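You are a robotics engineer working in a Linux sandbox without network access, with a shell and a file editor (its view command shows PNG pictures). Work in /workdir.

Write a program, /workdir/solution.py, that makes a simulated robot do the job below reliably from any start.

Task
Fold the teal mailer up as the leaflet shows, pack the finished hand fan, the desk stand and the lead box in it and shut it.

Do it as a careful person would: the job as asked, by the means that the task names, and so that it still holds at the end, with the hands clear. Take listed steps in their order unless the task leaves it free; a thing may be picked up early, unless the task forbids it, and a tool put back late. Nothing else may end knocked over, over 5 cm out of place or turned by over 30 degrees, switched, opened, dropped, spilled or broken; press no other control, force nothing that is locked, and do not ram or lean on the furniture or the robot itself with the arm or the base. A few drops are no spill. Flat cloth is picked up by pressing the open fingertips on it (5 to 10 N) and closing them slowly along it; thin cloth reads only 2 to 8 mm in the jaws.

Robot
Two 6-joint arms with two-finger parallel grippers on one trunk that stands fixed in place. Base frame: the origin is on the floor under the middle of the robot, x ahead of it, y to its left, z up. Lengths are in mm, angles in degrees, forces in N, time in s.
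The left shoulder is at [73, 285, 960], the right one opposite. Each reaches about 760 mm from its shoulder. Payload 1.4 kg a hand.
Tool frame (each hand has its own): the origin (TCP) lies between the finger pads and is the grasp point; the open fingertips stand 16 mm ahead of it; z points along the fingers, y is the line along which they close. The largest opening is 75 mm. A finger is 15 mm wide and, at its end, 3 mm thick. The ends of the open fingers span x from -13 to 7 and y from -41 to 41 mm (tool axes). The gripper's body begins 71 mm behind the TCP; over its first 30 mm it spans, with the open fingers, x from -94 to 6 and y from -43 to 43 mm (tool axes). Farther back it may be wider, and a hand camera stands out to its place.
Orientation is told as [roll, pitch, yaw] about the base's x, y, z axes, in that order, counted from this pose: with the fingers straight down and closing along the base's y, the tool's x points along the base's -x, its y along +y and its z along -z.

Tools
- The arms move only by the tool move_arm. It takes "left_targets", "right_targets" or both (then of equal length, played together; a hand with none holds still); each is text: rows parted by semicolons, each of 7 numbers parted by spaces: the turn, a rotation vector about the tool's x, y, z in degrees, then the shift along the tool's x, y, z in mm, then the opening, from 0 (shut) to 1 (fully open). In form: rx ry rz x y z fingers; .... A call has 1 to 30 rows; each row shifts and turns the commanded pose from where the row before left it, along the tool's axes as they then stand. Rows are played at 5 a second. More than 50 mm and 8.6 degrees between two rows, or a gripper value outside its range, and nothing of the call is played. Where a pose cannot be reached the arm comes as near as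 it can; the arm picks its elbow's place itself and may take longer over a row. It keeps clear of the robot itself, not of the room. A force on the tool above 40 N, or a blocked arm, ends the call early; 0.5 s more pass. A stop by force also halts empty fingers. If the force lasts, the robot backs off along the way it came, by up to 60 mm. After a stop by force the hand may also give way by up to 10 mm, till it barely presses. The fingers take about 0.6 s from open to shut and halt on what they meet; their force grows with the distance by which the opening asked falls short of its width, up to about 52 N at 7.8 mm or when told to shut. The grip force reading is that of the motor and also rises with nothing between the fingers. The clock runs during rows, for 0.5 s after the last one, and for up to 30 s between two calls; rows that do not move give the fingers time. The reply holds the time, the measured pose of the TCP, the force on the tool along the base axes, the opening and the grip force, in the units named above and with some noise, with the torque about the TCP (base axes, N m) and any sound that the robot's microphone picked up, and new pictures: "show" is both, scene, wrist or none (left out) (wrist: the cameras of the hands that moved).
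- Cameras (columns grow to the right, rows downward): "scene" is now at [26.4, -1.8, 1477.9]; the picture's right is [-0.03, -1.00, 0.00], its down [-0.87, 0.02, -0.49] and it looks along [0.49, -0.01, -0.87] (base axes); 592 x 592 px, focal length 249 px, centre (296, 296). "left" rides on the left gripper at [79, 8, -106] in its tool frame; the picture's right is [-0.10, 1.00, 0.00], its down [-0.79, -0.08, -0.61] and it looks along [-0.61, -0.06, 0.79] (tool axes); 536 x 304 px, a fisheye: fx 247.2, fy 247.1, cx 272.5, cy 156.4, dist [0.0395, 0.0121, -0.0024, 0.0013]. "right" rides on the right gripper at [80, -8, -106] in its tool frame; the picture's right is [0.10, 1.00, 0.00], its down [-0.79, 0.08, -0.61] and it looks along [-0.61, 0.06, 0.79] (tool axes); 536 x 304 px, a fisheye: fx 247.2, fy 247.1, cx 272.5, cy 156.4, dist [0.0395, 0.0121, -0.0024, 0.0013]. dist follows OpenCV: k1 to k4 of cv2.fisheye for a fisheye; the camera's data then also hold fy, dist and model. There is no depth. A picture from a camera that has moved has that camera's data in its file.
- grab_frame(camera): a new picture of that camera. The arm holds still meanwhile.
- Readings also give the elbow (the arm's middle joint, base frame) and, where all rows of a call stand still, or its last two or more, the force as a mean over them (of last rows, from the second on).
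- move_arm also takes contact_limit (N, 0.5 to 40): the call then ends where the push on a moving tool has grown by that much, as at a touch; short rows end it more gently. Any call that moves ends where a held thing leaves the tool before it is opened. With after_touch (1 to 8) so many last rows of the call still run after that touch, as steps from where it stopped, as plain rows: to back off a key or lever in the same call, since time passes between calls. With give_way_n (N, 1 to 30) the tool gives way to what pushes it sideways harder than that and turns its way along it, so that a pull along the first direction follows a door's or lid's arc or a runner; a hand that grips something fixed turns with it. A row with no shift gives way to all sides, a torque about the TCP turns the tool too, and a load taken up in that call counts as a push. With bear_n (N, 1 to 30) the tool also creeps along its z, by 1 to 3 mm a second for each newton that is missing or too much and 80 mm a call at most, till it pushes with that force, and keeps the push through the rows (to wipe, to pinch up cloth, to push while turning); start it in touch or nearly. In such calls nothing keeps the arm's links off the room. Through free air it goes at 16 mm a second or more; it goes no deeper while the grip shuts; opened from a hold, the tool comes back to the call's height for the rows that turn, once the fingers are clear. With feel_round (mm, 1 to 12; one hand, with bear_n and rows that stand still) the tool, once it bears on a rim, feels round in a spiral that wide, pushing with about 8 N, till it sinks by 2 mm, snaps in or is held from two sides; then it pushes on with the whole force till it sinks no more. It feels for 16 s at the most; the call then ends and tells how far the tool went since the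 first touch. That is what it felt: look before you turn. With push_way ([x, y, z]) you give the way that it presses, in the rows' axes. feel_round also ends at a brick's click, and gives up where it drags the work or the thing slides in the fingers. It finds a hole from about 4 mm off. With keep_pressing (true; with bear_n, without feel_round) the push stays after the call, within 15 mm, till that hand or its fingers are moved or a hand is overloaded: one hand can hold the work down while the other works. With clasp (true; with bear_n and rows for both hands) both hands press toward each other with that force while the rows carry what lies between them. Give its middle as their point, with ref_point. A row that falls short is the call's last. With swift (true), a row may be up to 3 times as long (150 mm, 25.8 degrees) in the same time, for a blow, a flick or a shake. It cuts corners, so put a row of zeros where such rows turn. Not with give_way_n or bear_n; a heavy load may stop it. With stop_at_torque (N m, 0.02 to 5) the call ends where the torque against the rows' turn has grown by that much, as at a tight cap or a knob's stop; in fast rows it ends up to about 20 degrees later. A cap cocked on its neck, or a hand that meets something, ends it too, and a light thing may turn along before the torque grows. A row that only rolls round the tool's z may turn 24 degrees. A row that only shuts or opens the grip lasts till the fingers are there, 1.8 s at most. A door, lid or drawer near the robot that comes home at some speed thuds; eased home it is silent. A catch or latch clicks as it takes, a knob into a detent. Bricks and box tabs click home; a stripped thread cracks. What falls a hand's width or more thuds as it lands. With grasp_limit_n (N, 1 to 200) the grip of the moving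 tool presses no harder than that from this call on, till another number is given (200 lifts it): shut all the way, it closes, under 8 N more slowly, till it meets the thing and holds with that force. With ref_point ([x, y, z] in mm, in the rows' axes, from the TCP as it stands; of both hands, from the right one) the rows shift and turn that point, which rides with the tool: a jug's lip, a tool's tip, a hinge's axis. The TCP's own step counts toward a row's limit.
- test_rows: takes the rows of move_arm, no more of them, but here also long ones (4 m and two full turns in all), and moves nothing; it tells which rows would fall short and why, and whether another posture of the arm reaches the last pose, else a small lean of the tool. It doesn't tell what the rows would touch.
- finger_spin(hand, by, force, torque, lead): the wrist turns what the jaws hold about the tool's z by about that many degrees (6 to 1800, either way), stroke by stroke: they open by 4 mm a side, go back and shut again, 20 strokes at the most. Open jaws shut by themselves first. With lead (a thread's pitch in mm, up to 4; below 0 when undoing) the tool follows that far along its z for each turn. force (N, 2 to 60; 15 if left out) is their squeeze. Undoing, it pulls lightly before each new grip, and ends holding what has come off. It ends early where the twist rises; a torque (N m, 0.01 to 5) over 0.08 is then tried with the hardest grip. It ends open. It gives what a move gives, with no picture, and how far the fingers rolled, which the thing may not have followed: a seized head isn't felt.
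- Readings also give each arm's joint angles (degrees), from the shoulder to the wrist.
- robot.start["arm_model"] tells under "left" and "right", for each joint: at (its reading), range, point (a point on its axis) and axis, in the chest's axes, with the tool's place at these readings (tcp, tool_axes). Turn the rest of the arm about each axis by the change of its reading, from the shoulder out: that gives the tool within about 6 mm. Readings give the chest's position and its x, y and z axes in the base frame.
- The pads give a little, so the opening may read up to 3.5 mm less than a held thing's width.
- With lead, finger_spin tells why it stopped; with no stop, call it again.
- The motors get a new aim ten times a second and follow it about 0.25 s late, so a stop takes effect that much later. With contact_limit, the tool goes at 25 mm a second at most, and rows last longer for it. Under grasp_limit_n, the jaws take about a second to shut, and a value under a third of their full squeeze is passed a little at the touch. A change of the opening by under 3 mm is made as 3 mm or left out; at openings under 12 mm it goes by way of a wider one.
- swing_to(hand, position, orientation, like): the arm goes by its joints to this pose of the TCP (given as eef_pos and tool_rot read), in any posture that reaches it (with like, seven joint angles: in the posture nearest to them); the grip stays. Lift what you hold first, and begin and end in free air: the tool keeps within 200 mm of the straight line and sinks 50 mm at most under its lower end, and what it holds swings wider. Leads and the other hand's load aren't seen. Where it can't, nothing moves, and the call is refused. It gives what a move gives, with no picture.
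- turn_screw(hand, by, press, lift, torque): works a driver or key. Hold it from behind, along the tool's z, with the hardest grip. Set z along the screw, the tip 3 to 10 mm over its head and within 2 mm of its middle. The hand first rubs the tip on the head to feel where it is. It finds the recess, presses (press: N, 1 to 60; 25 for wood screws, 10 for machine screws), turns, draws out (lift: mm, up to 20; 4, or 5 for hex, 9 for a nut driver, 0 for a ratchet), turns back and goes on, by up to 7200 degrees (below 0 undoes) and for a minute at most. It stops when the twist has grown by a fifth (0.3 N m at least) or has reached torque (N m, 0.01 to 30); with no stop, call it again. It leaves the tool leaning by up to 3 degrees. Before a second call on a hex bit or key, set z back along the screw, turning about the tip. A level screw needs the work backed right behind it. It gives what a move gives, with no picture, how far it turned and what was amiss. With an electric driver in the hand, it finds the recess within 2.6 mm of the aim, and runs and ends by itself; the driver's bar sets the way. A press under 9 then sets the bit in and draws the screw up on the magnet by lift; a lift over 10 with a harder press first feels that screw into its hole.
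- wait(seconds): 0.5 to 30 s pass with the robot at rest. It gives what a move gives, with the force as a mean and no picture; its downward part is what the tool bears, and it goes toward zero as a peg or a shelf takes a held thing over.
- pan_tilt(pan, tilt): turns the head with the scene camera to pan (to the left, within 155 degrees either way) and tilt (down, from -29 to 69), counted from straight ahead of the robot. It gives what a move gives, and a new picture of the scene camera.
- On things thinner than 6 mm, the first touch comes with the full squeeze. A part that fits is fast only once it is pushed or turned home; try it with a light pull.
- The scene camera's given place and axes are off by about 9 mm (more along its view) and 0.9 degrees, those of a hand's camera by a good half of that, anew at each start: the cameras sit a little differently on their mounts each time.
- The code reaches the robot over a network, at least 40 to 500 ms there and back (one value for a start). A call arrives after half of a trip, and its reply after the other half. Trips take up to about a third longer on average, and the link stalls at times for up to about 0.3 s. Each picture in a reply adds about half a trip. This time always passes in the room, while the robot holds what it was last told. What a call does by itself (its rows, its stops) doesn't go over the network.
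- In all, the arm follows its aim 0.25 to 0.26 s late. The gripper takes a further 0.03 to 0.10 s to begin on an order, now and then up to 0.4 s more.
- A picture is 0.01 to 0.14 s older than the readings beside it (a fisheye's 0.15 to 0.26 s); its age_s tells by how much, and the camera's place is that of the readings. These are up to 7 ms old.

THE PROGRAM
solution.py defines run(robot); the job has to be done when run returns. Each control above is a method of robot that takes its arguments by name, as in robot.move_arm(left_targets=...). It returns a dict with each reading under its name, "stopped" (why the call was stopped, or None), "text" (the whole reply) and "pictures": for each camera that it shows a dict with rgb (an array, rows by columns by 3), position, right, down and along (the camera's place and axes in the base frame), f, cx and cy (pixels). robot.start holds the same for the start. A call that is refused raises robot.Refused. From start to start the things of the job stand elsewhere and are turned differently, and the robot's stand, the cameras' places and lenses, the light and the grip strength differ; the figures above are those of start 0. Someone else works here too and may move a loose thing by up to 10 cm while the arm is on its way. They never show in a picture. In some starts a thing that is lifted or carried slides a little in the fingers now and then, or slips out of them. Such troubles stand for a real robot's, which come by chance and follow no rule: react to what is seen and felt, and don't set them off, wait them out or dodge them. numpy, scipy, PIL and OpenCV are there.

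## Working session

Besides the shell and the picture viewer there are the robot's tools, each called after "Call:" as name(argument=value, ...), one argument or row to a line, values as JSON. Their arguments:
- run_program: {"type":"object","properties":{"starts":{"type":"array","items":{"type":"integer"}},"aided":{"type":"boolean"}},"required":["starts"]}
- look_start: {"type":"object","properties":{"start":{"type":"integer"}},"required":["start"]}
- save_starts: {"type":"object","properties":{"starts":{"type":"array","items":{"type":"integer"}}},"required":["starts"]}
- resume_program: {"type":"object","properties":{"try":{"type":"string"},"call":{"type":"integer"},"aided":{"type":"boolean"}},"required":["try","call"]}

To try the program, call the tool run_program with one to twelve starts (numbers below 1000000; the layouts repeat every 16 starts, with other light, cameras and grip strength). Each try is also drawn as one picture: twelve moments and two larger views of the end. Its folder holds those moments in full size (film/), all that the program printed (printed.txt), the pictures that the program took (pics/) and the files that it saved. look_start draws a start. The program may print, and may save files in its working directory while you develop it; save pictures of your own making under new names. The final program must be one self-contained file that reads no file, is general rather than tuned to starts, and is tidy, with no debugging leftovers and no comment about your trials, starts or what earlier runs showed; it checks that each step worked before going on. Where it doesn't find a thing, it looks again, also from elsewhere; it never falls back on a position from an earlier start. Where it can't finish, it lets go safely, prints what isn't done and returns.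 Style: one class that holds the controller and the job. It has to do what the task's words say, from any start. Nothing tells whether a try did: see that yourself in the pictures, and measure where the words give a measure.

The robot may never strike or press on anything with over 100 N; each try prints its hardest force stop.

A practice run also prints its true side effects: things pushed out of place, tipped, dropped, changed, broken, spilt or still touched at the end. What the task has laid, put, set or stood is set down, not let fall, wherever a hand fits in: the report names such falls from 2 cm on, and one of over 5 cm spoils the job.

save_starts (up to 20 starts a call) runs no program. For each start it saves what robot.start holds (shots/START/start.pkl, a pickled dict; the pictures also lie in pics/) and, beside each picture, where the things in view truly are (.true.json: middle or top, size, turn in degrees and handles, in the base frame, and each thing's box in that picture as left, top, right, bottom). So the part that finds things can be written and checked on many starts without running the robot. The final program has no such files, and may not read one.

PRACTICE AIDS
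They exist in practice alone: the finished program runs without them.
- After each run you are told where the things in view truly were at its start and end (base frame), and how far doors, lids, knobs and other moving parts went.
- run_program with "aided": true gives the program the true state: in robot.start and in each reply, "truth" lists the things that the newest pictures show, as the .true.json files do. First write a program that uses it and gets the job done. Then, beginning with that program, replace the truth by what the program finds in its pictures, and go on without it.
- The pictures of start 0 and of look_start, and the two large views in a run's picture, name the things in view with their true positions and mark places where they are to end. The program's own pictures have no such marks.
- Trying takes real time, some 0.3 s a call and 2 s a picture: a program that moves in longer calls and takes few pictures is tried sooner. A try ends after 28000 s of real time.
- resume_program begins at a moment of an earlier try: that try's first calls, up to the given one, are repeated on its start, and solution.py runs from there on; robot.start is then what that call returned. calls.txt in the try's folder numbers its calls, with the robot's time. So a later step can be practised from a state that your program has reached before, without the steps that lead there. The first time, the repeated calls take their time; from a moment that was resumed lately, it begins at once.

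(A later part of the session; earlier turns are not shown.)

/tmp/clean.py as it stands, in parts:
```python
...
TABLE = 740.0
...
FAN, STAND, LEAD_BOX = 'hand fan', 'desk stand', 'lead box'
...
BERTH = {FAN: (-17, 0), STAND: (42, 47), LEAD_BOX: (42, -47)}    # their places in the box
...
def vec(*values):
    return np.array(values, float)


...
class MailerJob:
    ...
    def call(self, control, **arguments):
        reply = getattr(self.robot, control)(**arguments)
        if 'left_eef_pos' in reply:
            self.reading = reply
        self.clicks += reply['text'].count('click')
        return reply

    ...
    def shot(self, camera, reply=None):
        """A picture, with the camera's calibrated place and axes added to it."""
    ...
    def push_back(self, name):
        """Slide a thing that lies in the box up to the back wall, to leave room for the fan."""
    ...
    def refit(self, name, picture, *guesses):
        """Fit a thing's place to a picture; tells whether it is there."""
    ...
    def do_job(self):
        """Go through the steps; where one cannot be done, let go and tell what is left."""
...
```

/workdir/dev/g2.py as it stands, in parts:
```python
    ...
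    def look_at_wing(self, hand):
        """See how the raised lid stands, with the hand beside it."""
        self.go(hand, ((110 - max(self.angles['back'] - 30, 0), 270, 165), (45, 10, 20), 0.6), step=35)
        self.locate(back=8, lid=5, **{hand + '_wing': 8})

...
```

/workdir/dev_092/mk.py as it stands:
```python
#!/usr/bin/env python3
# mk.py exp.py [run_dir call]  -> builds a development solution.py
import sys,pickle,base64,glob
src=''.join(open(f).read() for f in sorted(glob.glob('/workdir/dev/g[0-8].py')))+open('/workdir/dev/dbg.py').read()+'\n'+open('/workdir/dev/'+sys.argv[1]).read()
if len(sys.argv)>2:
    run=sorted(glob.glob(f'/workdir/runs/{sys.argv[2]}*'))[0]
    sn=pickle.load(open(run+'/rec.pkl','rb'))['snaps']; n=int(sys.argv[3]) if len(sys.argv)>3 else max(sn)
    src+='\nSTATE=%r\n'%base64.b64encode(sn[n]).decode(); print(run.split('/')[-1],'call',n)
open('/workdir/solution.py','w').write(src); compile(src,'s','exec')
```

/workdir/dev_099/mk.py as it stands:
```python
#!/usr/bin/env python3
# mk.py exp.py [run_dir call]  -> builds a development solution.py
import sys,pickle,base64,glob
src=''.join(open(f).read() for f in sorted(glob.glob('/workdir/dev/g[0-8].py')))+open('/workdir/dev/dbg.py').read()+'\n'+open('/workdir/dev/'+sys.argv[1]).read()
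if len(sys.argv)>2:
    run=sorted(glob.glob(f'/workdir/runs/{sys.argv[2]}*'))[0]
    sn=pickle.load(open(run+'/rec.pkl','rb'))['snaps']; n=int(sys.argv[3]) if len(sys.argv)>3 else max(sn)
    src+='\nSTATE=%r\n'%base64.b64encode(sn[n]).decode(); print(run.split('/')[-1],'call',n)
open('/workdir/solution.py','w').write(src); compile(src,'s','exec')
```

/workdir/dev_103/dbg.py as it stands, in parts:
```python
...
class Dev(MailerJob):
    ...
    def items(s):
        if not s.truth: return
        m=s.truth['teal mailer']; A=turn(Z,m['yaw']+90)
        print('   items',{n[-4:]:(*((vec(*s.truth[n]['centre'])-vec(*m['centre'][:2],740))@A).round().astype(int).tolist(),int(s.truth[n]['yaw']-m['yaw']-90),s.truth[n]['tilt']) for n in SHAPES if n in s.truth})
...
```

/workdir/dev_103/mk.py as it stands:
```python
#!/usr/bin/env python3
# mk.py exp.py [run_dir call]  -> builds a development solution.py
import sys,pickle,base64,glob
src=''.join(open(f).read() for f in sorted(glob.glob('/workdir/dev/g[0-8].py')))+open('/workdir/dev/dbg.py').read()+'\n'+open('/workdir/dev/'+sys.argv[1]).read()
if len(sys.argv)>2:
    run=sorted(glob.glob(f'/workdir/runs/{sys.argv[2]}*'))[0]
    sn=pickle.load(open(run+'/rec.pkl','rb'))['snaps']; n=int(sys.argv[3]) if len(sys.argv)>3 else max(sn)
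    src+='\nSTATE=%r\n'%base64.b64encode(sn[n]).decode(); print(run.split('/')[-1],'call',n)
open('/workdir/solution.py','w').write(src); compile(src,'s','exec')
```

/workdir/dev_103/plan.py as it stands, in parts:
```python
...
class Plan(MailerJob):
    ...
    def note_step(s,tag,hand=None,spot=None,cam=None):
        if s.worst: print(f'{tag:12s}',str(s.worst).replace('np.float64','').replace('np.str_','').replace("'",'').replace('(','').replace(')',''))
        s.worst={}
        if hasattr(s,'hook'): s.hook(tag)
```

```bash
cd /workdir && cat > dev/e71.py <<'EOF'
def exp(s):
    pack, line_up, seen = MailerJob.pack, MailerJob.line_up, []
    def forced_pack(s, name):
        if name == STAND:
            BERTH[STAND] = (37, 47); pack(s, name); BERTH[STAND] = (42, 47); return
        if name == FAN and s.first == 'right':
            s.refit(LEAD_BOX, s.shot('scene')); s.push_back(LEAD_BOX)
        pack(s, name)
    def forced_line_up(s, hand, place):
        if not seen and s.first == 'right':
            seen.append(1); s.look_at_wing(hand); place = vec(s.origin[0] - 25, place[1], TABLE)
        line_up(s, hand, place)
    Dev.pack, Dev.line_up = forced_pack, forced_line_up
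    s.do_job()
    s.call('wait',seconds=3); s.note_step('end','left'); s.items()
EOF
python3 dev/final.py /tmp/clean.py && python3 dev/mk.py e71.py
```

```text
unused methods set() unused attrs set()
unknown self. set()
unused top set()
1907 lines; longest [119, 120, 120, 120, 120] over 120: 0
```

Call:
run_program(
  starts=[224,113,210,208],
  aided=true,
)

```text
start 224: the program ran to its end; ended at 893 s after 482 calls; force stops 0; side effects: none; picture: runs/106_start224/film.png
truly, at the start (base frame, mm): teal mailer middle [402.0, -107.0, 741.0], turned -88.0 degrees; finished hand fan middle [641.0, 224.0, 762.0], turned 95.0 degrees; teal mailer inside top [406.0, -107.0, 743.0], turned -88.0 degrees; desk stand middle [478.0, -407.0, 753.0], turned -51.0 degrees; lead box middle [575.0, -397.0, 751.0], turned 175.0 degrees; teal mailer left front ear middle [303.0, 29.0, 741.0], turned to -0.0 degrees (shut 90.0, open 0.0); teal mailer front wall middle [306.0, -109.0, 741.0], turned to 0.0 degrees (shut 90.0, open 0.0); teal mailer left outer wall middle [398.0, 39.0, 741.0], turned to 0.0 degrees (shut 90.0, open 0.0); teal mailer left wall top middle [397.0, 75.0, 741.0], turned to 0.0 degrees (shut 90.0, open 0.0); teal mailer left inner wall middle [396.0, 110.0, 741.0], turned to 0.0 degrees (shut 90.0, open 0.0); teal mailer right front ear middle [311.0, -248.0, 741.0], turned to -0.0 degrees (shut 90.0, open 0.0); teal mailer right wall top middle [407.0, -288.0, 741.0], turned to 0.0 degrees (shut 90.0, open 0.0); teal mailer right outer wall middle [406.0, -253.0, 741.0], turned to 0.0 degrees (shut 90.0, open 0.0); teal mailer right inner wall middle [408.0, -324.0, 741.0], turned to 0.0 degrees (shut 90.0, open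 0.0); teal mailer left back ear middle [493.0, 35.0, 741.0], turned to 0.0 degrees (shut 90.0, open 0.0); teal mailer back wall middle [499.0, -104.0, 741.0], turned to -0.0 degrees (shut 90.0, open 0.0)
truly, at the end (base frame, mm): finished hand fan middle [384.0, -30.0, 765.0], turned -90.0 degrees; black charging lead middle [429.0, 513.0, 742.0]; teal mailer right wall top middle [399.0, -142.0, 807.0], turned to 80.2 degrees (shut 90.0, open 0.0); teal mailer right outer wall middle [399.0, -145.0, 774.0], turned to 89.7 degrees (shut 90.0, open 0.0); teal mailer right inner wall middle [399.0, -138.0, 776.0], turned to 99.1 degrees (shut 90.0, open 0.0); teal mailer right lid wing middle [400.0, -134.0, 780.0], turned to 89.1 degrees (shut 90.0, open 0.0); folded orange t-shirt middle [510.0, -624.0, 769.0], turned -89.0 degrees; narrow black plug middle [551.0, 489.0, 745.0], turned -90.0 degrees; folded orange t-shirt middle [516.0, -632.0, 749.0], turned -91.0 degrees; wide black plug middle [552.0, 536.0, 745.0], turned -90.0 degrees; teal mailer left wall top middle [402.0, 79.0, 807.0], turned to 83.8 degrees (shut 90.0, open 0.0); teal mailer left outer wall middle [402.0, 82.0, 774.0], turned to 89.6 degrees (shut 90.0, open 0.0); narrow yellow plug middle [551.0, 624.0, 745.0], turned -90.0 degrees; teal mailer left inner wall middle [402.0, 75.0, 775.0], turned to 95.5 degrees (shut 90.0, open 0.0); teal mailer left lid wing middle [402.0, 71.0, 780.0], turned to 89.1 degrees (shut 90.0, open 0.0)
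truly, parts that move: teal mailer left front ear turns from 90 (shut) to 0 (open) degrees: -0 at the start, -0 to 172 on the way, 89.6 at the end; teal mailer front wall turns from 90 (shut) to 0 (open) degrees: 0 at the start, 0 to 107.9 on the way, 89.3 at the end; teal mailer left outer wall turns from 90 (shut) to 0 (open) degrees: 0 at the start, -3.4 to 90.6 on the way, 89.6 at the end; teal mailer left wall top turns from 90 (shut) to 0 (open) degrees: 0 at the start, -0.5 to 89.9 on the way, 83.8 at the end; teal mailer left inner wall turns from 90 (shut) to 0 (open) degrees: 0 at the start, -0.2 to 113.1 on the way, 95.5 at the end; teal mailer right front ear turns from 90 (shut) to 0 (open) degrees: -0 at the start, -0 to 2.3 on the way, 1.2 at the end; teal mailer right wall top turns from 90 (shut) to 0 (open) degrees: 0 at the start, 0 to 92.5 on the way, 80.2 at the end; teal mailer right outer wall turns from 90 (shut) to 0 (open) degrees: 0 at the start, -0.7 to 90.5 on the way, 89.7 at the end

start 113: the program ran to its end; ended at 983 s after 521 calls; force stops 0; side effects: none; picture: runs/106_start113/film.png
truly, at the start (base frame, mm): teal mailer middle [417.0, -3.0, 741.0], turned -65.0 degrees; finished hand fan middle [507.0, 413.0, 762.0], turned 165.0 degrees; teal mailer inside top [420.0, -1.0, 743.0], turned -65.0 degrees; desk stand middle [375.0, -258.0, 753.0], turned -84.0 degrees; lead box middle [651.0, -118.0, 751.0], turned 3.0 degrees; teal mailer front wall middle [330.0, -44.0, 741.0], turned to 0.0 degrees (shut 90.0, open 0.0); teal mailer right front ear middle [389.0, -169.0, 741.0], turned to -0.0 degrees (shut 90.0, open 0.0); teal mailer left inner wall middle [324.0, 194.0, 741.0], turned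 to 0.0 degrees (shut 90.0, open 0.0); teal mailer left wall top middle [339.0, 162.0, 741.0], turned to 0.0 degrees (shut 90.0, open 0.0); teal mailer left outer wall middle [355.0, 129.0, 741.0], turned to 0.0 degrees (shut 90.0, open 0.0); teal mailer right outer wall middle [479.0, -135.0, 741.0], turned to 0.0 degrees (shut 90.0, open 0.0); teal mailer left front ear middle [272.0, 82.0, 741.0], turned to -0.0 degrees (shut 90.0, open 0.0); teal mailer right wall top middle [494.0, -167.0, 741.0], turned to 0.0 degrees (shut 90.0, open 0.0); teal mailer left back ear middle [444.0, 163.0, 741.0], turned to 0.0 degrees (shut 90.0, open 0.0); teal mailer right inner wall middle [509.0, -199.0, 741.0], turned to 0.0 degrees (shut 90.0, open 0.0); teal mailer back wall middle [504.0, 38.0, 741.0], turned to -0.0 degrees (shut 90.0, open 0.0)
truly, at the end (base frame, mm): finished hand fan middle [389.0, -11.0, 765.0], turned -91.0 degrees; folded orange t-shirt middle [457.0, -481.0, 769.0], turned -90.0 degrees; folded orange t-shirt middle [465.0, -484.0, 749.0], turned -92.0 degrees; black charging lead middle [379.0, 663.0, 742.0]; teal mailer right wall top middle [412.0, -125.0, 807.0], turned to 80.0 degrees (shut 90.0, open 0.0); teal mailer right outer wall middle [412.0, -129.0, 774.0], turned to 89.7 degrees (shut 90.0, open 0.0); teal mailer right inner wall middle [412.0, -121.0, 776.0], turned to 99.3 degrees (shut 90.0, open 0.0); teal mailer left wall top middle [412.0, 95.0, 807.0], turned to 80.7 degrees (shut 90.0, open 0.0); narrow black plug middle [501.0, 638.0, 745.0], turned -90.0 degrees; teal mailer left outer wall middle [412.0, 98.0, 774.0], turned to 89.6 degrees (shut 90.0, open 0.0); teal mailer left inner wall middle [412.0, 91.0, 776.0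], turned to 98.6 degrees (shut 90.0, open 0.0); teal mailer left lid wing middle [412.0, 87.0, 780.0], turned to 89.1 degrees (shut 90.0, open 0.0); wide black plug middle [502.0, 686.0, 745.0], turned -90.0 degrees
truly, parts that move: teal mailer front wall turns from 90 (shut) to 0 (open) degrees: 0 at the start, 0 to 107.9 on the way, 89.2 at the end; teal mailer right front ear turns from 90 (shut) to 0 (open) degrees: -0 at the start, -0 to 170.4 on the way, 89.8 at the end; teal mailer left inner wall turns from 90 (shut) to 0 (open) degrees: 0 at the start, 0 to 113 on the way, 98.6 at the end; teal mailer left wall top turns from 90 (shut) to 0 (open) degrees: 0 at the start, 0 to 81.7 on the way, 80.7 at the end; teal mailer left outer wall turns from 90 (shut) to 0 (open) degrees: 0 at the start, -0.1 to 89.7 on the way, 89.6 at the end; teal mailer right outer wall turns from 90 (shut) to 0 (open) degrees: 0 at the start, -0.1 to 90.4 on the way, 89.7 at the end; teal mailer left front ear turns from 90 (shut) to 0 (open) degrees: -0 at the start, -0 to 3.8 on the way, 1.2 at the end; teal mailer right wall top turns from 90 (shut) to 0 (open) degrees: 0 at the start, 0 to 86.2 on the way, 80 at the end

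start 210: the program ran to its end; ended at 1037 s after 484 calls; force stops 0; side effects: none; picture: runs/106_start210/film.png
truly, at the start (base frame, mm): teal mailer middle [329.0, -9.0, 741.0], turned -69.0 degrees; finished hand fan middle [342.0, 334.0, 762.0], turned -59.0 degrees; teal mailer inside top [333.0, -7.0, 743.0], turned -69.0 degrees; desk stand middle [599.0, -308.0, 753.0], turned -109.0 degrees; lead box middle [393.0, -351.0, 751.0], turned -92.0 degrees; teal mailer left outer wall middle [277.0, 128.0, 741.0], turned to 0.0 degrees (shut 90.0, open 0.0); teal mailer left back ear middle [369.0, 155.0, 741.0], turned to 0.0 degrees (shut 90.0, open 0.0); teal mailer left wall top middle [264.0, 161.0, 741.0], turned to 0.0 degrees (shut 90.0, open 0.0); teal mailer left inner wall middle [251.0, 194.0, 741.0], turned to 0.0 degrees (shut 90.0, open 0.0); teal mailer back wall middle [420.0, 26.0, 741.0], turned to -0.0 degrees (shut 90.0, open 0.0); teal mailer right front ear middle [290.0, -172.0, 741.0], turned to -0.0 degrees (shut 90.0, open 0.0); teal mailer left front ear middle [191.0, 87.0, 741.0], turned to -0.0 degrees (shut 90.0, open 0.0); teal mailer right outer wall middle [382.0, -145.0, 741.0], turned to 0.0 degrees (shut 90.0, open 0.0); teal mailer left lid wing middle [464.0, 178.0, 741.0], turned to 0.0 degrees (shut 90.0, open 0.0); teal mailer front wall middle [240.0, -43.0, 741.0], turned to 0.0 degrees (shut 90.0, open 0.0); teal mailer right wall top middle [395.0, -178.0, 741.0], turned to 0.0 degrees (shut 90.0, open 0.0)
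truly, at the end (base frame, mm): finished hand fan middle [387.0, -26.0, 765.0], turned -88.0 degrees; folded orange t-shirt middle [360.0, -574.0, 769.0], turned -89.0 degrees; black charging lead middle [279.0, 563.0, 742.0]; folded orange t-shirt middle [366.0, -582.0, 749.0], turned -91.0 degrees; narrow black plug middle [401.0, 538.0, 745.0], turned -90.0 degrees; wide black plug middle [402.0, 586.0, 745.0], turned -90.0 degrees; teal mailer right wall top middle [412.0, -137.0, 807.0], turned to 80.0 degrees (shut 90.0, open 0.0); teal mailer right outer wall middle [412.0, -141.0, 774.0], turned to 89.7 degrees (shut 90.0, open 0.0); teal mailer right inner wall middle [412.0, -134.0, 776.0], turned to 99.2 degrees (shut 90.0, open 0.0); pink and blue fan jig middle [549.0, 543.0, 770.0], turned -90.0 degrees; teal mailer left wall top middle [401.0, 83.0, 807.0], turned to 79.9 degrees (shut 90.0, open 0.0); teal mailer left outer wall middle [401.0, 86.0, 774.0], turned to 89.7 degrees (shut 90.0, open 0.0); teal mailer left inner wall middle [401.0, 79.0, 776.0], turned to 99.4 degrees (shut 90.0, open 0.0); teal mailer left lid wing middle [402.0, 75.0, 780.0], turned to 89.1 degrees (shut 90.0, open 0.0)
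truly, parts that move: teal mailer left outer wall turns from 90 (shut) to 0 (open) degrees: 0 at the start, -0.1 to 90.6 on the way, 89.7 at the end; teal mailer left back ear turns from 90 (shut) to 0 (open) degrees: 0 at the start, -39.8 to 143.4 on the way, 89.6 at the end; teal mailer left wall top turns from 90 (shut) to 0 (open) degrees: 0 at the start, 0 to 91.1 on the way, 79.9 at the end; teal mailer left inner wall turns from 90 (shut) to 0 (open) degrees: 0 at the start, 0 to 114.6 on the way, 99.4 at the end; teal mailer back wall turns from 90 (shut) to 0 (open) degrees: -0 at the start, -0 to 92.1 on the way, 91 at the end; teal mailer right front ear turns from 90 (shut) to 0 (open) degrees: -0 at the start, -0 to 172 on the way, 89.6 at the end; teal mailer left front ear turns from 90 (shut) to 0 (open) degrees: -0 at the start, -0 to 172 on the way, 89.8 at the end; teal mailer right outer wall turns from 90 (shut) to 0 (open) degrees: 0 at the start, -0.1 to 90.4 on the way, 89.7 at the end

start 208: the program ran to its end; ended at 968 s after 481 calls; force stops 0; side effects: none; picture: runs/106_start208/film.png
truly, at the start (base frame, mm): teal mailer middle [402.0, -107.0, 741.0], turned -88.0 degrees; finished hand fan middle [641.0, 224.0, 762.0], turned 95.0 degrees; teal mailer inside top [406.0, -107.0, 743.0], turned -88.0 degrees; desk stand middle [478.0, -407.0, 753.0], turned -51.0 degrees; lead box middle [575.0, -397.0, 751.0], turned 175.0 degrees; teal mailer left front ear middle [303.0, 29.0, 741.0], turned to -0.0 degrees (shut 90.0, open 0.0); teal mailer front wall middle [306.0, -109.0, 741.0], turned to 0.0 degrees (shut 90.0, open 0.0); teal mailer left outer wall middle [398.0, 39.0, 741.0], turned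 to 0.0 degrees (shut 90.0, open 0.0); teal mailer left wall top middle [397.0, 75.0, 741.0], turned to 0.0 degrees (shut 90.0, open 0.0); teal mailer left inner wall middle [396.0, 110.0, 741.0], turned to 0.0 degrees (shut 90.0, open 0.0); teal mailer left back ear middle [493.0, 35.0, 741.0], turned to 0.0 degrees (shut 90.0, open 0.0); teal mailer back wall middle [499.0, -104.0, 741.0], turned to -0.0 degrees (shut 90.0, open 0.0); teal mailer right front ear middle [311.0, -248.0, 741.0], turned to -0.0 degrees (shut 90.0, open 0.0); teal mailer right outer wall middle [406.0, -253.0, 741.0], turned to 0.0 degrees (shut 90.0, open 0.0); teal mailer left lid wing middle [591.0, 25.0, 741.0], turned to 0.0 degrees (shut 90.0, open 0.0); teal mailer right wall top middle [407.0, -288.0, 741.0], turned to 0.0 degrees (shut 90.0, open 0.0)
truly, at the end (base frame, mm): finished hand fan middle [399.0, -22.0, 765.0], turned -88.0 degrees; black charging lead middle [429.0, 513.0, 742.0]; teal mailer right wall top middle [418.0, -134.0, 807.0], turned to 80.6 degrees (shut 90.0, open 0.0); folded orange t-shirt middle [510.0, -624.0, 769.0], turned -89.0 degrees; teal mailer right outer wall middle [418.0, -138.0, 774.0], turned to 89.6 degrees (shut 90.0, open 0.0); folded orange t-shirt middle [516.0, -632.0, 749.0], turned -91.0 degrees; narrow black plug middle [551.0, 488.0, 745.0], turned -90.0 degrees; teal mailer right inner wall middle [418.0, -130.0, 776.0], turned to 98.7 degrees (shut 90.0, open 0.0); wide black plug middle [552.0, 536.0, 745.0], turned -90.0 degrees; teal mailer left wall top middle [411.0, 86.0, 807.0], turned to 82.9 degrees (shut 90.0, open 0.0); teal mailer left outer wall middle [411.0, 89.0, 774.0], turned to 89.6 degrees (shut 90.0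, open 0.0); teal mailer left inner wall middle [411.0, 82.0, 775.0], turned to 96.4 degrees (shut 90.0, open 0.0); teal mailer left lid wing middle [412.0, 78.0, 780.0], turned to 89.1 degrees (shut 90.0, open 0.0); narrow yellow plug middle [551.0, 623.0, 745.0], turned -90.0 degrees
truly, parts that move: teal mailer left front ear turns from 90 (shut) to 0 (open) degrees: -0 at the start, -0 to 172 on the way, 89.7 at the end; teal mailer front wall turns from 90 (shut) to 0 (open) degrees: 0 at the start, 0 to 107.9 on the way, 89.3 at the end; teal mailer left outer wall turns from 90 (shut) to 0 (open) degrees: 0 at the start, -6.5 to 90.6 on the way, 89.6 at the end; teal mailer left wall top turns from 90 (shut) to 0 (open) degrees: 0 at the start, -1.7 to 91.7 on the way, 82.9 at the end; teal mailer left inner wall turns from 90 (shut) to 0 (open) degrees: 0 at the start, -1.1 to 112.9 on the way, 96.4 at the end; teal mailer left back ear turns from 90 (shut) to 0 (open) degrees: 0 at the start, -38.1 to 141.2 on the way, 89.6 at the end; teal mailer back wall turns from 90 (shut) to 0 (open) degrees: -0 at the start, -0.1 to 92.1 on the way, 90.7 at the end; teal mailer right front ear turns from 90 (shut) to 0 (open) degrees: -0 at the start, -0 to 2.6 on the way, 1.2 at the end
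```

```bash
cd /workdir; for d in runs/106_*; do echo "#### $d"; grep -E 'survey|line up|slid|bw 64|MARK|BAD|pushed|side wall|items|EXC|Stopped|The mailer|#' $d/log.txt | cut -c1-170; grep -A2 -m1 'bw 64' $d/log.txt | grep locate | head -1 | cut -c1-170; done
```

```text
#### runs/106_start113
survey [385.  56. 740.] 764.0
== MARK surveyed call 61 t 88.6
== MARK cleared call 122 t 184.8
[132] slid: l [  1.3 207.1 109.3] e=[ 3.6 -0.8 -0.7] r=0.6 F=[-0.5  0.4  0.2] o=0.0
[142] slid: l [ -3.4 201.1 108.5] e=[ 3.9 -1.2 -1.5] r=0.5 F=[-0.2 -0.7 -1.3] o=0.0
== MARK prepare call 142 t 215.9
[173] bw 64: r [ 115.4 -123.8  139. ] e=[ 1.2 -1.4  4.3] r=3.4 F=[ 2.3 -0.4 -1.8] o=2.1
[179] line up: r [ 102.4 -266.2  161.7] e=[-7.7  3.7 -3.3] r=2.0 F=[ 3.7 -0.9 -1. ] o=45.1
[189] slid: l [-14.2 199.  108.9] e=[ 3.3 -0.6 -1.1] r=0.7 F=[ 0.9 -0.5 -0.6] o=0.0
[209] line up: r [ 104.9 -267.8  164.4] e=[-2.   2.3 -0.6] r=0.5 F=[-0.1  0.5 -0.9] o=45.1
[220] slid: l [ -7.7 200.5 107.3] e=[ 2.3 -0.2 -2.7] r=0.6 F=[-0.7 -0.4 -1.1] o=0.0
== MARK back wall call 241 t 416.6
== MARK fold_walls call 257 t 451.9
  # 289 stopped in row 7 (right hand): the held thing left the tool; 
  # 293 heard: click, click
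== MARK first side call 294 t 535.0
  # 320 heard: click, click
== MARK fold_sides call 325 t 604.5
   items {' fan': (148, 343, 22, -91, 0), 'tand': (-11, -305, 54, -89, 1), ' box': (270, -293, 11, -2, 0)}
   items {' fan': (148, 343, 22, -91, 0), 'tand': (33, 56, 16, -90, 0), ' box': (270, -293, 11, -2, 0)}
   items {' fan': (148, 343, 22, -91, 0), 'tand': (33, 56, 16, -90, 0), ' box': (-18, -303, 54, 91, 3)}
   items {' fan': (152, 340, 22, -92, 0), 'tand': (34, 55, 16, -91, 0), ' box': (40, -41, 14, 88, 0)}
[398] side wall: l [-32.3 109.9  38. ] e=[-2.3 -0.1 -2. ] r=0.3 F=[-2.9  1.5  2.3] o=8.7
[401] pushed: r [ 24.6 -43.7  16.6] e=[ 1.6 -1.8  2.6] r=0.5 F=[-2.  -2.3  1.3] o=0.0
   items {' fan': (149, 342, 22, -92, 0), 'tand': (33, 56, 16, -91, 0), ' box': (41, -41, 14, 88, 0)}
[411] side wall: r [ -30.2 -108.7   40. ] e=[-0.2  1.3  0. ] r=0.6 F=[-2.4 -1.5  0.4] o=8.8
[414] pushed: l [16.8 52.6 17.1] e=[-6.2 -4.3  3.1] r=1.2 F=[-7.6  0.3  8.5] o=0.0
   items {' fan': (122, 349, 22, -89, 0), 'tand': (33, 57, 16, -91, 0), ' box': (41, -41, 14, 87, 0)}
   items {' fan': (-12, 304, 63, -92, 1), 'tand': (33, 57, 16, -91, 0), ' box': (41, -41, 14, 87, 0)}
   items {' fan': (-20, 3, 25, -91, 0), 'tand': (38, 56, 16, -91, 0), ' box': (42, -41, 14, 87, 0)}
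== MARK pack_things call 439 t 801.0
[444] side wall: r [ -31.  -111.1   38.1] e=[-1.  -1.1 -1.9] r=0.7 F=[-2.9 -2.7  0.2] o=8.7
== MARK flap call 461 t 853.6
== MARK wings call 476 t 892.9
== MARK wings in call 485 t 919.1
== MARK shut call 517 t 972.0
The mailer is folded, packed and shut.
   items {' fan': (-19, 12, 25, -95, 0), 'tand': (58, 54, 16, -94, 0), ' box': (43, -37, 14, 85, 0)}
== MARK end call 521 t 982.3
  locate[176] d= [1. 1.] -0.1 q 0.91 0.03 back=22-3 lid=0+3 right_wing=32+1 | box 365 58 742 5 0 bw=22 rwing=32 
#### runs/106_start208
survey [385. -45. 740.] 812.0
== MARK surveyed call 61 t 98.2
== MARK cleared call 104 t 171.4
[114] slid: l [-17.7 208.2 111.2] e=[ 2.6 -1.3  1.2] r=1.2 F=[-1.5 -0.8  0.3] o=0.0
== MARK prepare call 114 t 189.5
[155] bw 64: l [116.8 132.1 132.9] e=[ 2.6  9.6 -2. ] r=1.7 F=[1.9 2.9 0.5] o=1.9
[159] line up: l [ 71.1 270.4 172.8] e=[-3.2  0.8  7.8] r=7.9 F=[1.9 0.9 1.3] o=44.9
[169] slid: l [-41.4 196.9 110. ] e=[ 4.4 -0.9 -0. ] r=1.1 F=[-0.9 -0.9 -0.3] o=0.0
[179] slid: l [-23.5 198.2 110.9] e=[ 4.4 -1.2  0.9] r=1.0 F=[-0.6 -0.1 -0.3] o=0.0
== MARK back wall call 213 t 397.7
== MARK fold_walls call 229 t 434.5
  # 262 stopped in row 7 (left hand): the held thing left the tool; 
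  # 266 heard: click, click
== MARK first side call 267 t 522.1
  # 290 stopped in row 7 (right hand): the held thing left the tool; 
  # 294 heard: click, click
== MARK fold_sides call 300 t 597.9
   items {' fan': (121, 366, 22, 93, 0), 'tand': (-20, -302, 56, 90, 2), ' box': (191, -350, 11, 176, 0)}
   items {' fan': (121, 366, 22, 93, 0), 'tand': (39, 56, 16, 91, 0), ' box': (191, -350, 11, 176, 0)}
   items {' fan': (121, 366, 22, 93, 0), 'tand': (39, 56, 16, 91, 0), ' box': (-19, -299, 54, -89, 2)}
   items {' fan': (124, 364, 22, 92, 0), 'tand': (38, 56, 16, 91, 0), ' box': (39, -43, 14, -88, 0)}
   items {' fan': (-11, 295, 64, -92, 2), 'tand': (38, 56, 16, 91, 0), ' box': (39, -43, 14, -88, 0)}
   items {' fan': (-15, 0, 25, -88, 0), 'tand': (39, 56, 16, 92, 0), ' box': (41, -43, 14, -87, 0)}
== MARK pack_things call 402 t 778.5
[407] side wall: r [ -29.  -111.7   38. ] e=[ 1.  -1.7 -2. ] r=0.5 F=[ 0.9 -0.9  0.3] o=8.6
== MARK flap call 424 t 834.9
== MARK wings call 439 t 876.1
== MARK wings in call 448 t 903.4
== MARK shut call 477 t 956.6
The mailer is folded, packed and shut.
   items {' fan': (-12, 8, 25, -92, 0), 'tand': (63, 57, 16, 92, 0), ' box': (42, -41, 14, -89, 0)}
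== MARK end call 481 t 967.5
  locate[158] d= [ 0.2 -0.3] 0.8 q 0.91 0.03 back=22-2 lid=0+3 left_wing=27+3 | box 408 -53 742 -15 0 bw=22 lwing=27 rwt=2 
#### runs/106_start210
survey [385. -45. 740.] 656.0
== MARK surveyed call 64 t 108.4
== MARK cleared call 114 t 203.2
[124] slid: l [ 46.8 189.1 110.2] e=[ 3.5 -2.2  0.2] r=0.8 F=[-0.3 -0.8 -0.9] o=0.0
[134] slid: l [ -1.6 197.4 111.3] e=[ 6.1 -1.4  1.3] r=0.9 F=[-0.  -0.3 -0.4] o=0.0
== MARK prepare call 134 t 239.3
[165] bw 64: l [117.4 123.5 140.9] e=[3.5 1.3 7. ] r=2.6 F=[ 2.4  0.7 -1.6] o=2.2
[181] line up: l [103.1 270.  164.5] e=[-1.  -0.1 -0.5] r=0.4 F=[-0.6 -0.1 -1.8] o=45.1
[192] slid: l [  0.9 198.3 109.1] e=[ 2.3 -1.2 -0.9] r=0.8 F=[-0.3 -0.  -0.7] o=0.0
== MARK back wall call 212 t 419.7
== MARK fold_walls call 228 t 458.2
  # 260 stopped in row 7 (left hand): the held thing left the tool; 
  # 264 heard: click, click
== MARK first side call 265 t 549.1
  # 288 stopped in row 7 (right hand): the held thing left the tool; 
  # 292 heard: click, click
== MARK fold_sides call 297 t 627.0
   items {' fan': (126, 370, 22, 90, 0), 'tand': (-18, -290, 57, 91, 3), ' box': (131, -266, 11, -178, 0)}
   items {' fan': (126, 370, 22, 90, 0), 'tand': (36, 51, 16, 88, 0), ' box': (131, -266, 11, -178, 0)}
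   items {' fan': (126, 370, 22, 90, 0), 'tand': (36, 51, 16, 88, 0), ' box': (-18, -302, 51, -88, 2)}
   items {' fan': (125, 370, 22, 90, 0), 'tand': (36, 51, 16, 89, 0), ' box': (44, -42, 14, -88, 0)}
[370] side wall: r [ -27.2 -109.    39.4] e=[ 2.8  1.  -0.6] r=0.6 F=[-0.2 -0.9 -0.8] o=8.6
[373] pushed: l [19.4 57.5  9.4] e=[-3.6  6.8 -4.6] r=1.3 F=[-2.2  0.6  0.3] o=0.0
   items {' fan': (121, 373, 22, 91, 0), 'tand': (39, 51, 16, 87, 0), ' box': (44, -43, 14, -89, 0)}
   items {' fan': (-14, 304, 61, -92, 1), 'tand': (39, 51, 16, 87, 0), ' box': (44, -43, 14, -89, 0)}
   items {' fan': (-19, 3, 25, -90, 0), 'tand': (41, 51, 16, 87, 0), ' box': (44, -43, 14, -90, 0)}
== MARK pack_things call 404 t 838.5
[409] side wall: r [ -28.4 -109.4   39.3] e=[ 1.6  0.6 -0.7] r=0.6 F=[-1.4 -0.5 -0.2] o=8.6
== MARK flap call 426 t 896.9
== MARK wings call 441 t 939.8
== MARK wings in call 450 t 968.1
== MARK shut call 480 t 1025.0
The mailer is folded, packed and shut.
   items {' fan': (-24, 4, 25, -92, 0), 'tand': (61, 49, 16, 87, 0), ' box': (39, -44, 14, -91, 0)}
== MARK end call 484 t 1036.5
  locate[168] d= [ 0.4 -1.7] 0.1 q 0.92 0.03 back=22-2 lid=0+2 left_wing=32+0 | box 328 -46 742 0 0 bw=22 lwing=32 
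#### runs/106_start224
survey [385. -45. 740.] 808.0
== MARK surveyed call 61 t 87.2
== MARK cleared call 102 t 153.1
[112] slid: l [-15.2 210.5 110.3] e=[ 5.2 -0.9  0.3] r=1.2 F=[ 0.  -0.1 -0.9] o=0.0
[122] slid: l [-12.1 199.7 108.9] e=[ 4.1 -3.3 -1.1] r=1.3 F=[-1.3  0.  -0.9] o=0.0
== MARK prepare call 122 t 182.1
[153] bw 64: l [115.7 130.3 132.6] e=[ 1.4  7.9 -2.2] r=1.6 F=[2.  1.5 0.6] o=1.8
[157] line up: l [ 74.3 271.1 145.7] e=[ -6.5  -0.7 -19.3] r=1.2 F=[ 3.4  1.7 -0.1] o=45.0
[167] slid: l [-35.9 199.4 111.8] e=[ 3.7 -0.3  1.8] r=1.2 F=[-0.5 -0.5 -0.8] o=0.0
[177] slid: l [-22.9 199.7 110.7] e=[4.8 0.2 0.7] r=1.3 F=[-0.4 -0.   0. ] o=0.0
== MARK back wall call 212 t 357.2
== MARK fold_walls call 228 t 390.8
  # 265 heard: click, click
== MARK first side call 266 t 472.1
  # 292 heard: click, click
== MARK fold_sides call 298 t 541.2
   items {' fan': (134, 366, 22, 91, 0), 'tand': (-22, -302, 54, 91, 2), ' box': (190, -350, 11, 175, 0)}
   items {' fan': (134, 366, 22, 91, 0), 'tand': (36, 49, 16, 91, 0), ' box': (190, -350, 11, 175, 0)}
   items {' fan': (134, 366, 22, 91, 0), 'tand': (36, 49, 16, 91, 0), ' box': (-23, -305, 51, -90, 3)}
   items {' fan': (133, 366, 22, 91, 0), 'tand': (36, 49, 16, 91, 0), ' box': (42, -46, 14, -89, 0)}
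[372] side wall: r [ -29.7 -110.5   37.9] e=[ 0.3 -0.5 -2.1] r=0.3 F=[-1.8 -1.3 -1. ] o=8.7
[375] pushed: l [18.6 43.8 17.5] e=[-4.4 -6.   3.5] r=1.0 F=[-4.8  1.7  4.7] o=0.0
   items {' fan': (109, 370, 22, 93, 0), 'tand': (35, 49, 16, 91, 0), ' box': (42, -46, 14, -89, 0)}
   items {' fan': (-13, 302, 62, -91, 1), 'tand': (35, 49, 16, 91, 0), ' box': (42, -46, 14, -89, 0)}
   items {' fan': (-15, 0, 25, -88, 0), 'tand': (37, 49, 16, 91, 0), ' box': (42, -46, 14, -88, 0)}
== MARK pack_things call 406 t 720.4
[411] side wall: r [ -32.6 -110.1   36.7] e=[-2.6 -0.1 -3.3] r=0.6 F=[ 0.6  0.8 -2. ] o=8.7
== MARK flap call 428 t 771.6
== MARK wings call 443 t 811.5
== MARK wings in call 452 t 837.2
== MARK shut call 478 t 882.6
The mailer is folded, packed and shut.
   items {' fan': (-23, -2, 25, -91, 0), 'tand': (62, 50, 16, 90, 0), ' box': (36, -52, 14, -91, 0)}
== MARK end call 482 t 893.0
  locate[156] d= [ 0.3 -1.2] 0.8 q 0.92 0.04 back=22-2 lid=-0+3 left_wing=31+1 | box 412 -58 742 -11 0 bw=22 lwing=31 rwt=2 
```

```bash
cd /workdir && cat /tmp/mont.py; python3 /tmp/mont.py 106 -1 /tmp/e106.png; ls runs/106_start224 runs/106_start224/film
```

```text
import glob,sys,cv2,numpy as np
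run=sys.argv[1]; idx=int(sys.argv[2]); out=sys.argv[3]
tiles=[]
for d in sorted(glob.glob(f'runs/{run}_start*')):
    ps=sorted(glob.glob(d+'/pics/*_scene.png'))
    im=cv2.imread(ps[idx])
    c=im[190:400,190:430]
    c=cv2.resize(c,None,fx=1.9,fy=1.9,interpolation=cv2.INTER_CUBIC)
    cv2.putText(c,d.split('start')[1]+' '+ps[idx].split('/')[-1][:3],(5,20),0,0.7,(0,0,255),2)
    tiles.append(c)
while len(tiles)%4: tiles.append(np.zeros_like(tiles[0]))
cv2.imwrite(out,np.vstack([np.hstack(tiles[i:i+4]) for i in range(0,len(tiles),4)]))
runs/106_start224:
calls.txt
film
film.png
log.txt
pics
printed.txt
rec.pkl
solution.py

runs/106_start224/film:
00_0s.png
01_73s.png
02_146s.png
03_232s.png
04_357s.png
05_445s.png
06_590s.png
07_674s.png
08_739s.png
09_812s.png
10_847s.png
11_893s.png
```

```bash
cd /workdir && for d in runs/106_start224 runs/106_start208; do echo "### $d"; sed -n '/MARK cleared/,/MARK back wall/p' $d/log.txt | cut -c1-175; done; echo; sed -n '/MARK prepare/,/line up/p' runs/106_start210/log.txt | cut -c1-175 | head -14
```

```text
### runs/106_start224
== MARK cleared call 102 t 153.1
  locate[104] d= [-1.8  0.4] 0.0 q 0.95 0.04  | box 402 -107 741 2 0  
carried [378.5 -51.2  -1.9]
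carried [368.4 -44.2  -2.7]
  locate[112] d= [ 0.7 -0.3] 0.6 q 0.91 0.03  | box 379 -56 742 -1 0  
[112] slid: l [-15.2 210.5 110.3] e=[ 5.2 -0.9  0.3] r=1.2 F=[ 0.  -0.1 -0.9] o=0.0
  locate[114] d= [ 0.7 -0.3] 0.6 q 0.91 0.03  | box 379 -56 742 -1 0  
carried [376.2 -51.1  -1.5]
carried [370.3 -44.1  -3.1]
  locate[122] d= [0.5 0.1] 0.4 q 0.89 0.03  | box 374 -48 742 -2 0  
[122] slid: l [-12.1 199.7 108.9] e=[ 4.1 -3.3 -1.1] r=1.3 F=[-1.3  0.  -0.9] o=0.0
== MARK prepare call 122 t 182.1
  locate[124] d= [0.3 0.2] 0.4 q 0.9 0.03  | box 374 -48 742 -2 0  
[135] pried: l [207.6 146.5  26.8] e=[ 1.6 -5.8  2.1] r=1.0 F=[1.7 7.4 0.1] o=75.0
[136] left: l [208.3 163.9  22.4] e=[ 2.3 -4.7  0.6] r=1.7 F=[ 3.3 -0.6 -0.6] o=75.0
[142] scooped: l [208.1 146.7  21.5] e=[  2.1  16.  -10.7] r=2.4 F=[-2.   4.7 -0.5] o=30.6
[144] pinch: l [211.3 130.   34.2] e=[ 5.4 15.3 11.8] r=2.4 F=[-2.6  6.7  7.5] o=3.3
  locate[147] d= [-0.2 -0.4] -0.0 q 0.94 0.05  | box 398 -60 742 -7 0 lwing=53 
[153] bw 64: l [115.7 130.3 132.6] e=[ 1.4  7.9 -2.2] r=1.6 F=[2.  1.5 0.6] o=1.8
  locate[156] d= [ 0.3 -1.2] 0.8 q 0.92 0.04 back=22-2 lid=-0+3 left_wing=31+1 | box 412 -58 742 -11 0 bw=22 lwing=31 rwt=2 
[157] line up: l [ 74.3 271.1 145.7] e=[ -6.5  -0.7 -19.3] r=1.2 F=[ 3.4  1.7 -0.1] o=45.0
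  locate[159] d= [ 0.5 -0.9] 0.8 q 0.96 0.04  | box 413 -57 742 -11 0 lwing=31 
carried [380.3 -45.6  -3.2]
carried [369.6 -44.8  -2.2]
  locate[167] d= [ 1.2 -0.8] 0.3 q 0.92 0.03  | box 382 -47 742 -5 0  
[167] slid: l [-35.9 199.4 111.8] e=[ 3.7 -0.3  1.8] r=1.2 F=[-0.5 -0.5 -0.8] o=0.0
  locate[169] d= [ 0.9 -0.7] 0.3 q 0.93 0.03  | box 382 -47 742 -5 0 lwing=31 
carried [378.3 -45.9  -4.5]
carried [369.7 -45.3  -2.3]
  locate[177] d= [ 1.8 -0.7] 0.7 q 0.91 0.03  | box 375 -46 742 -4 0  
[177] slid: l [-22.9 199.7 110.7] e=[4.8 0.2 0.7] r=1.3 F=[-0.4 -0.   0. ] o=0.0
  locate[184] d= [ 0.7 -0.8] 1.0 q 0.88 0.03 back=20-2 lid=-0+4 left_wing=31+3 | box 377 -44 742 -4 0 bw=20 lwing=31 
[189] wing again: l [172.5 111.9  40.6] e=[-15.6  -1.4 -13.1] r=4.1 F=[ 1.8  0.5 -0.6] o=2.1
[190] bw 48 at 54 -2.0: l [138.3 117.6  96.4] e=[-4.4  3.3 -1.8] r=0.8 F=[ 2.7  2.3 -1.3] o=2.1
[191] bw 72 at 75 -2.0: l [ 93.8 117.8 101.5] e=[ -5.5   2.5 -19.3] r=4.0 F=[ 3.3  1.1 -3.5] o=2.1
[192] bw 90 at 92 -2.0: l [ 61.3 119.3 111.7] e=[ -2.1   3.6 -14.4] r=4.4 F=[ 3.3 -0.4 -1.4] o=2.1
[193] held: l [ 58.  120.  112.3] e=[ -5.5   4.3 -13.8] r=3.5 F=[ 3.7  0.8 -2.6] o=2.1
[194] back: l [132.8 117.3  86.9] e=[ -9.9   3.  -11.4] r=2.7 F=[-4.   0.5  0.5] o=2.1
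  locate[196] d= [0.9 0.1] 0.9 q 0.88 0.03 back=20+11 lid=0+3 left_wing=16+4 | box 374 -40 742 -2 0 lwing=16 rwt=2 
  locate[198] d= [ 1.1 -0. ] 0.9 q 0.88 0.03 back=33-2 lid=0+3 left_wing=16+3 | box 374 -40 742 -2 0 bw=33 lwing=16 rwt=2 
[203] wing again: l [150.3 115.   61.2] e=[-10.1  -0.7  -5.8] r=10.2 F=[-1.5 -0.3 -1. ] o=2.1
[204] bw 62 at 65 -1.2: l [123.3 119.3 120.4] e=[14.   3.6 22.4] r=4.1 F=[5.6 4.5 3.7] o=2.1
[205] bw 86 at 89 -2.0: l [ 65.8 122.2 101.9] e=[-3.8  5.8 -6.1] r=3.8 F=[ 3.9  1.2 -1.3] o=2.1
[206] bw 110 at 111 -2.0: l [ 23.7 121.2 103.1] e=[-3.7  4.8  1.2] r=2.4 F=[1.4 4.1 7.7] o=2.1
[207] bw 134 at 134 -2.0: l [-21.  116.7  85.7] e=[-11.6   0.3   6.2] r=3.2 F=[-4.5  5.4 12.7] o=2.1
[208] bw 158 at 154 -0.2: l [-43.7 114.6  52.3] e=[-9.3 -1.5  8.4] r=4.0 F=[-4.1  7.4 13.3] o=2.1
[210] held: l [-52.3 115.7  39.8] e=[-15.8  -0.5   1.2] r=3.2 F=[-2.1  4.8 12.1] o=2.1
[211] back: l [ 56.1 115.  114. ] e=[-7.4 -1.5  5.8] r=3.6 F=[-4.   1.1  2.6] o=2.1
  locate[212] d= [ 4.5 -0.4] -0.4 q 0.83 0.04 back=33+50 lid=4+2 | box 362 -42 746 2 2 lbe=-16 lwing=-3 l=4 rbe=-16 rfe=2 row=2 
== MARK back wall call 212 t 357.2
### runs/106_start208
== MARK cleared call 104 t 171.4
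  locate[106] d= [-1.7  0.3] 0.0 q 0.95 0.04  | box 402 -107 741 2 0  
carried [378.2 -51.9  -2.6]
carried [368.8 -44.4  -2.8]
  locate[114] d= [0.8 0.6] -0.0 q 0.9 0.03  | box 377 -54 742 -1 0  
[114] slid: l [-17.7 208.2 111.2] e=[ 2.6 -1.3  1.2] r=1.2 F=[-1.5 -0.8  0.3] o=0.0
== MARK prepare call 114 t 189.5
  locate[116] d= [0.6 0.7] -0.1 q 0.9 0.03  | box 377 -54 742 -1 0  
[127] pried: l [206.9 148.9  22.7] e=[ 0.9 -3.4 -2. ] r=0.8 F=[2.  7.6 0. ] o=74.9
[128] left: l [202.9 169.   13. ] e=[-3.1  0.4 -8.7] r=1.0 F=[ 0.  -0.1 -0.3] o=74.9
[134] scooped: l [204.4 151.4  11.4] e=[ -1.6  20.7 -20.8] r=3.4 F=[ 0.8  4.8 -0.7] o=30.0
  locate[138] d= [0.  0.1] 0.3 q 0.88 0.03  | box 378 -56 742 -1 0  
[144] scooped: l [210.  149.7  20.9] e=[  4.   19.  -11.3] r=2.5 F=[ 1.4  4.6 -1.4] o=30.2
[146] pinch: l [203.6 134.9  30.1] e=[-2.3 20.1  7.7] r=5.0 F=[-7.8  6.1  7.2] o=2.9
  locate[149] d= [-0.5 -0.4] 0.8 q 0.93 0.04  | box 391 -56 742 -11 0 lwing=41 
[155] bw 64: l [116.8 132.1 132.9] e=[ 2.6  9.6 -2. ] r=1.7 F=[1.9 2.9 0.5] o=1.9
  locate[158] d= [ 0.2 -0.3] 0.8 q 0.91 0.03 back=22-2 lid=0+3 left_wing=27+3 | box 408 -53 742 -15 0 bw=22 lwing=27 rwt=2 
[159] line up: l [ 71.1 270.4 172.8] e=[-3.2  0.8  7.8] r=7.9 F=[1.9 0.9 1.3] o=44.9
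  locate[161] d= [ 1. -1.] 0.9 q 0.95 0.03  | box 408 -52 742 -15 0 lwing=27 
carried [379.2 -45.4  -5.5]
carried [369.  -44.9  -2.5]
  locate[169] d= [1. 0.] 0.3 q 0.92 0.03  | box 382 -46 742 -7 0  
[169] slid: l [-41.4 196.9 110. ] e=[ 4.4 -0.9 -0. ] r=1.1 F=[-0.9 -0.9 -0.3] o=0.0
  locate[171] d= [ 1.  -0.1] 0.4 q 0.92 0.03  | box 382 -46 742 -7 0 lwing=27 
carried [378.2 -45.2  -5.9]
carried [368.5 -45.2  -2.8]
  locate[179] d= [ 1.4 -0.3] 0.8 q 0.9 0.02  | box 373 -45 742 -5 0  
[179] slid: l [-23.5 198.2 110.9] e=[ 4.4 -1.2  0.9] r=1.0 F=[-0.6 -0.1 -0.3] o=0.0
  locate[186] d= [ 0.9 -0.5] 0.9 q 0.87 0.03 back=20-3 lid=0+4 left_wing=27+3 | box 374 -44 742 -5 0 bw=20 lwing=27 
[191] wing again: l [192.6 113.2  58.7] e=[ 4.3 -0.7  7. ] r=4.8 F=[-0.8 -0.1  2.1] o=2.2
[192] bw 54 at 58 -1.7: l [146.1 118.6 124.9] e=[4.1 4.  6.5] r=1.5 F=[ 4.6  1.2 -0.9] o=2.2
[193] bw 72 at 74 -2.0: l [102.1 119.9 121.2] e=[ -2.    4.5 -14.7] r=3.4 F=[ 3.1  2.6 -3. ] o=2.2
[194] bw 90 at 89 -1.7: l [ 66.7 121.2 131.7] e=[  3.3   5.5 -10.3] r=3.8 F=[ 1.8 -1.4 -1.6] o=2.2
[195] held: l [ 64.2 121.2 132.7] e=[ 0.8  5.5 -9.3] r=2.6 F=[ 2.1  0.4 -0.4] o=2.2
[196] back: l [147.4 120.8 100.2] e=[-6.   6.6 -9.9] r=2.2 F=[-3.8  2.1  0.4] o=2.2
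  locate[198] d= [0.3 0.6] 0.8 q 0.86 0.03 back=20+12 lid=0+3 left_wing=17+3 | box 370 -42 742 -3 0 lwing=17 
  locate[200] d= [0.4 0.6] 0.8 q 0.86 0.03 back=34-2 lid=0+3 left_wing=17+3 | box 370 -42 742 -3 0 bw=34 lwing=17 
[204] wing again: l [151.9 115.5  69.8] e=[-7.1 -0.1  0.8] r=9.6 F=[-1.   1.  -0.2] o=2.2
[205] bw 62 at 66 -1.7: l [114.8 118.8 109.6] e=[3.7 3.2 8.3] r=1.9 F=[4.6 2.  0.5] o=2.2
[206] bw 86 at 88 -2.0: l [ 67.9 120.7 107.5] e=[-2.   4.2 -4.2] r=2.6 F=[ 5.1  1.7 -0.1] o=2.2
[207] bw 110 at 111 -2.0: l [ 22.8 122.1 105.2] e=[-3.3  5.6 -0.2] r=2.0 F=[2.5 3.5 4.6] o=2.2
[208] bw 134 at 134 -2.0: l [-21.7 118.3  87.3] e=[-9.8  2.   5.1] r=2.3 F=[-3.7  3.9 11.8] o=2.2
[209] bw 158 at 152 0.3: l [-43.1 117.   54.9] e=[-5.2  0.8  9.6] r=3.7 F=[-2.8  7.2 11.9] o=2.2
[211] held: l [-52.1 117.9  41.6] e=[-12.    1.8   1.8] r=2.6 F=[-2.8  6.3 11.9] o=2.2
[212] back: l [ 56.8 115.9 117.5] e=[-6.7 -0.6  5.5] r=3.1 F=[-1.7  0.3  2.7] o=2.2
  locate[213] d= [ 4.3 -0.4] -0.9 q 0.82 0.04 back=34+50 lid=3+2 | box 359 -42 747 1 3 lbe=-18 lwing=-2 l=3 rbe=-18 rfe=3 row=3 
== MARK back wall call 213 t 397.7

== MARK prepare call 134 t 239.3
  locate[136] d= [ 0.5 -0.6] 0.1 q 0.96 0.03  | box 327 -44 742 0 0  
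[147] pried: l [199.3 107.8  36.7] e=[ -6.7 -44.5  12. ] r=6.0 F=[-0.6 -0.1 -1.6] o=74.9
[148] left: l [207.2 162.   18.1] e=[ 1.2 -6.5 -3.6] r=1.6 F=[ 5.  -1.3 -0.7] o=74.9
[154] scooped: l [207.9 145.5  31.3] e=[ 1.9 14.8 -0.9] r=2.2 F=[-2.7  5.1 -0.5] o=30.2
[156] pinch: l [210.2 118.5  25.5] e=[5.4 3.9 3.3] r=0.8 F=[-4.9  3.8  2.9] o=2.2
  locate[159] d= [ 1.1 -1.7] -0.7 q 0.95 0.04  | box 328 -48 742 0 0 lwing=57 
[165] bw 64: l [117.4 123.5 140.9] e=[3.5 1.3 7. ] r=2.6 F=[ 2.4  0.7 -1.6] o=2.2
  locate[168] d= [ 0.4 -1.7] 0.1 q 0.92 0.03 back=22-2 lid=0+2 left_wing=32+0 | box 328 -46 742 0 0 bw=22 lwing=32 
[171] wing again: l [179.9 112.8  50.6] e=[ 0.4 -1.  -1.8] r=1.0 F=[ 1.3 -0.6  0.1] o=2.2
[172] bw 48 at 54 -2.0: l [142.5 113.  102.3] e=[-1.  -1.4  2.8] r=0.8 F=[ 3.8  0.6 -1.9] o=2.2
[173] bw 72 at 73 -2.0: l [103.5 115.2 122. ] e=[ 4.  -0.4 -0.4] r=0.8 F=[ 4.4 -0.6 -1. ] o=2.2
[174] bw 90 at 88 -1.0: l [ 70.  117.8 129.8] e=[6.8 1.9 2.1] r=1.7 F=[4.5 2.  1.7] o=2.2
[175] held: l [ 66.9 118.1 129.7] e=[3.7 2.1 2.1] r=2.0 F=[4.1 1.  1.4] o=2.2
```

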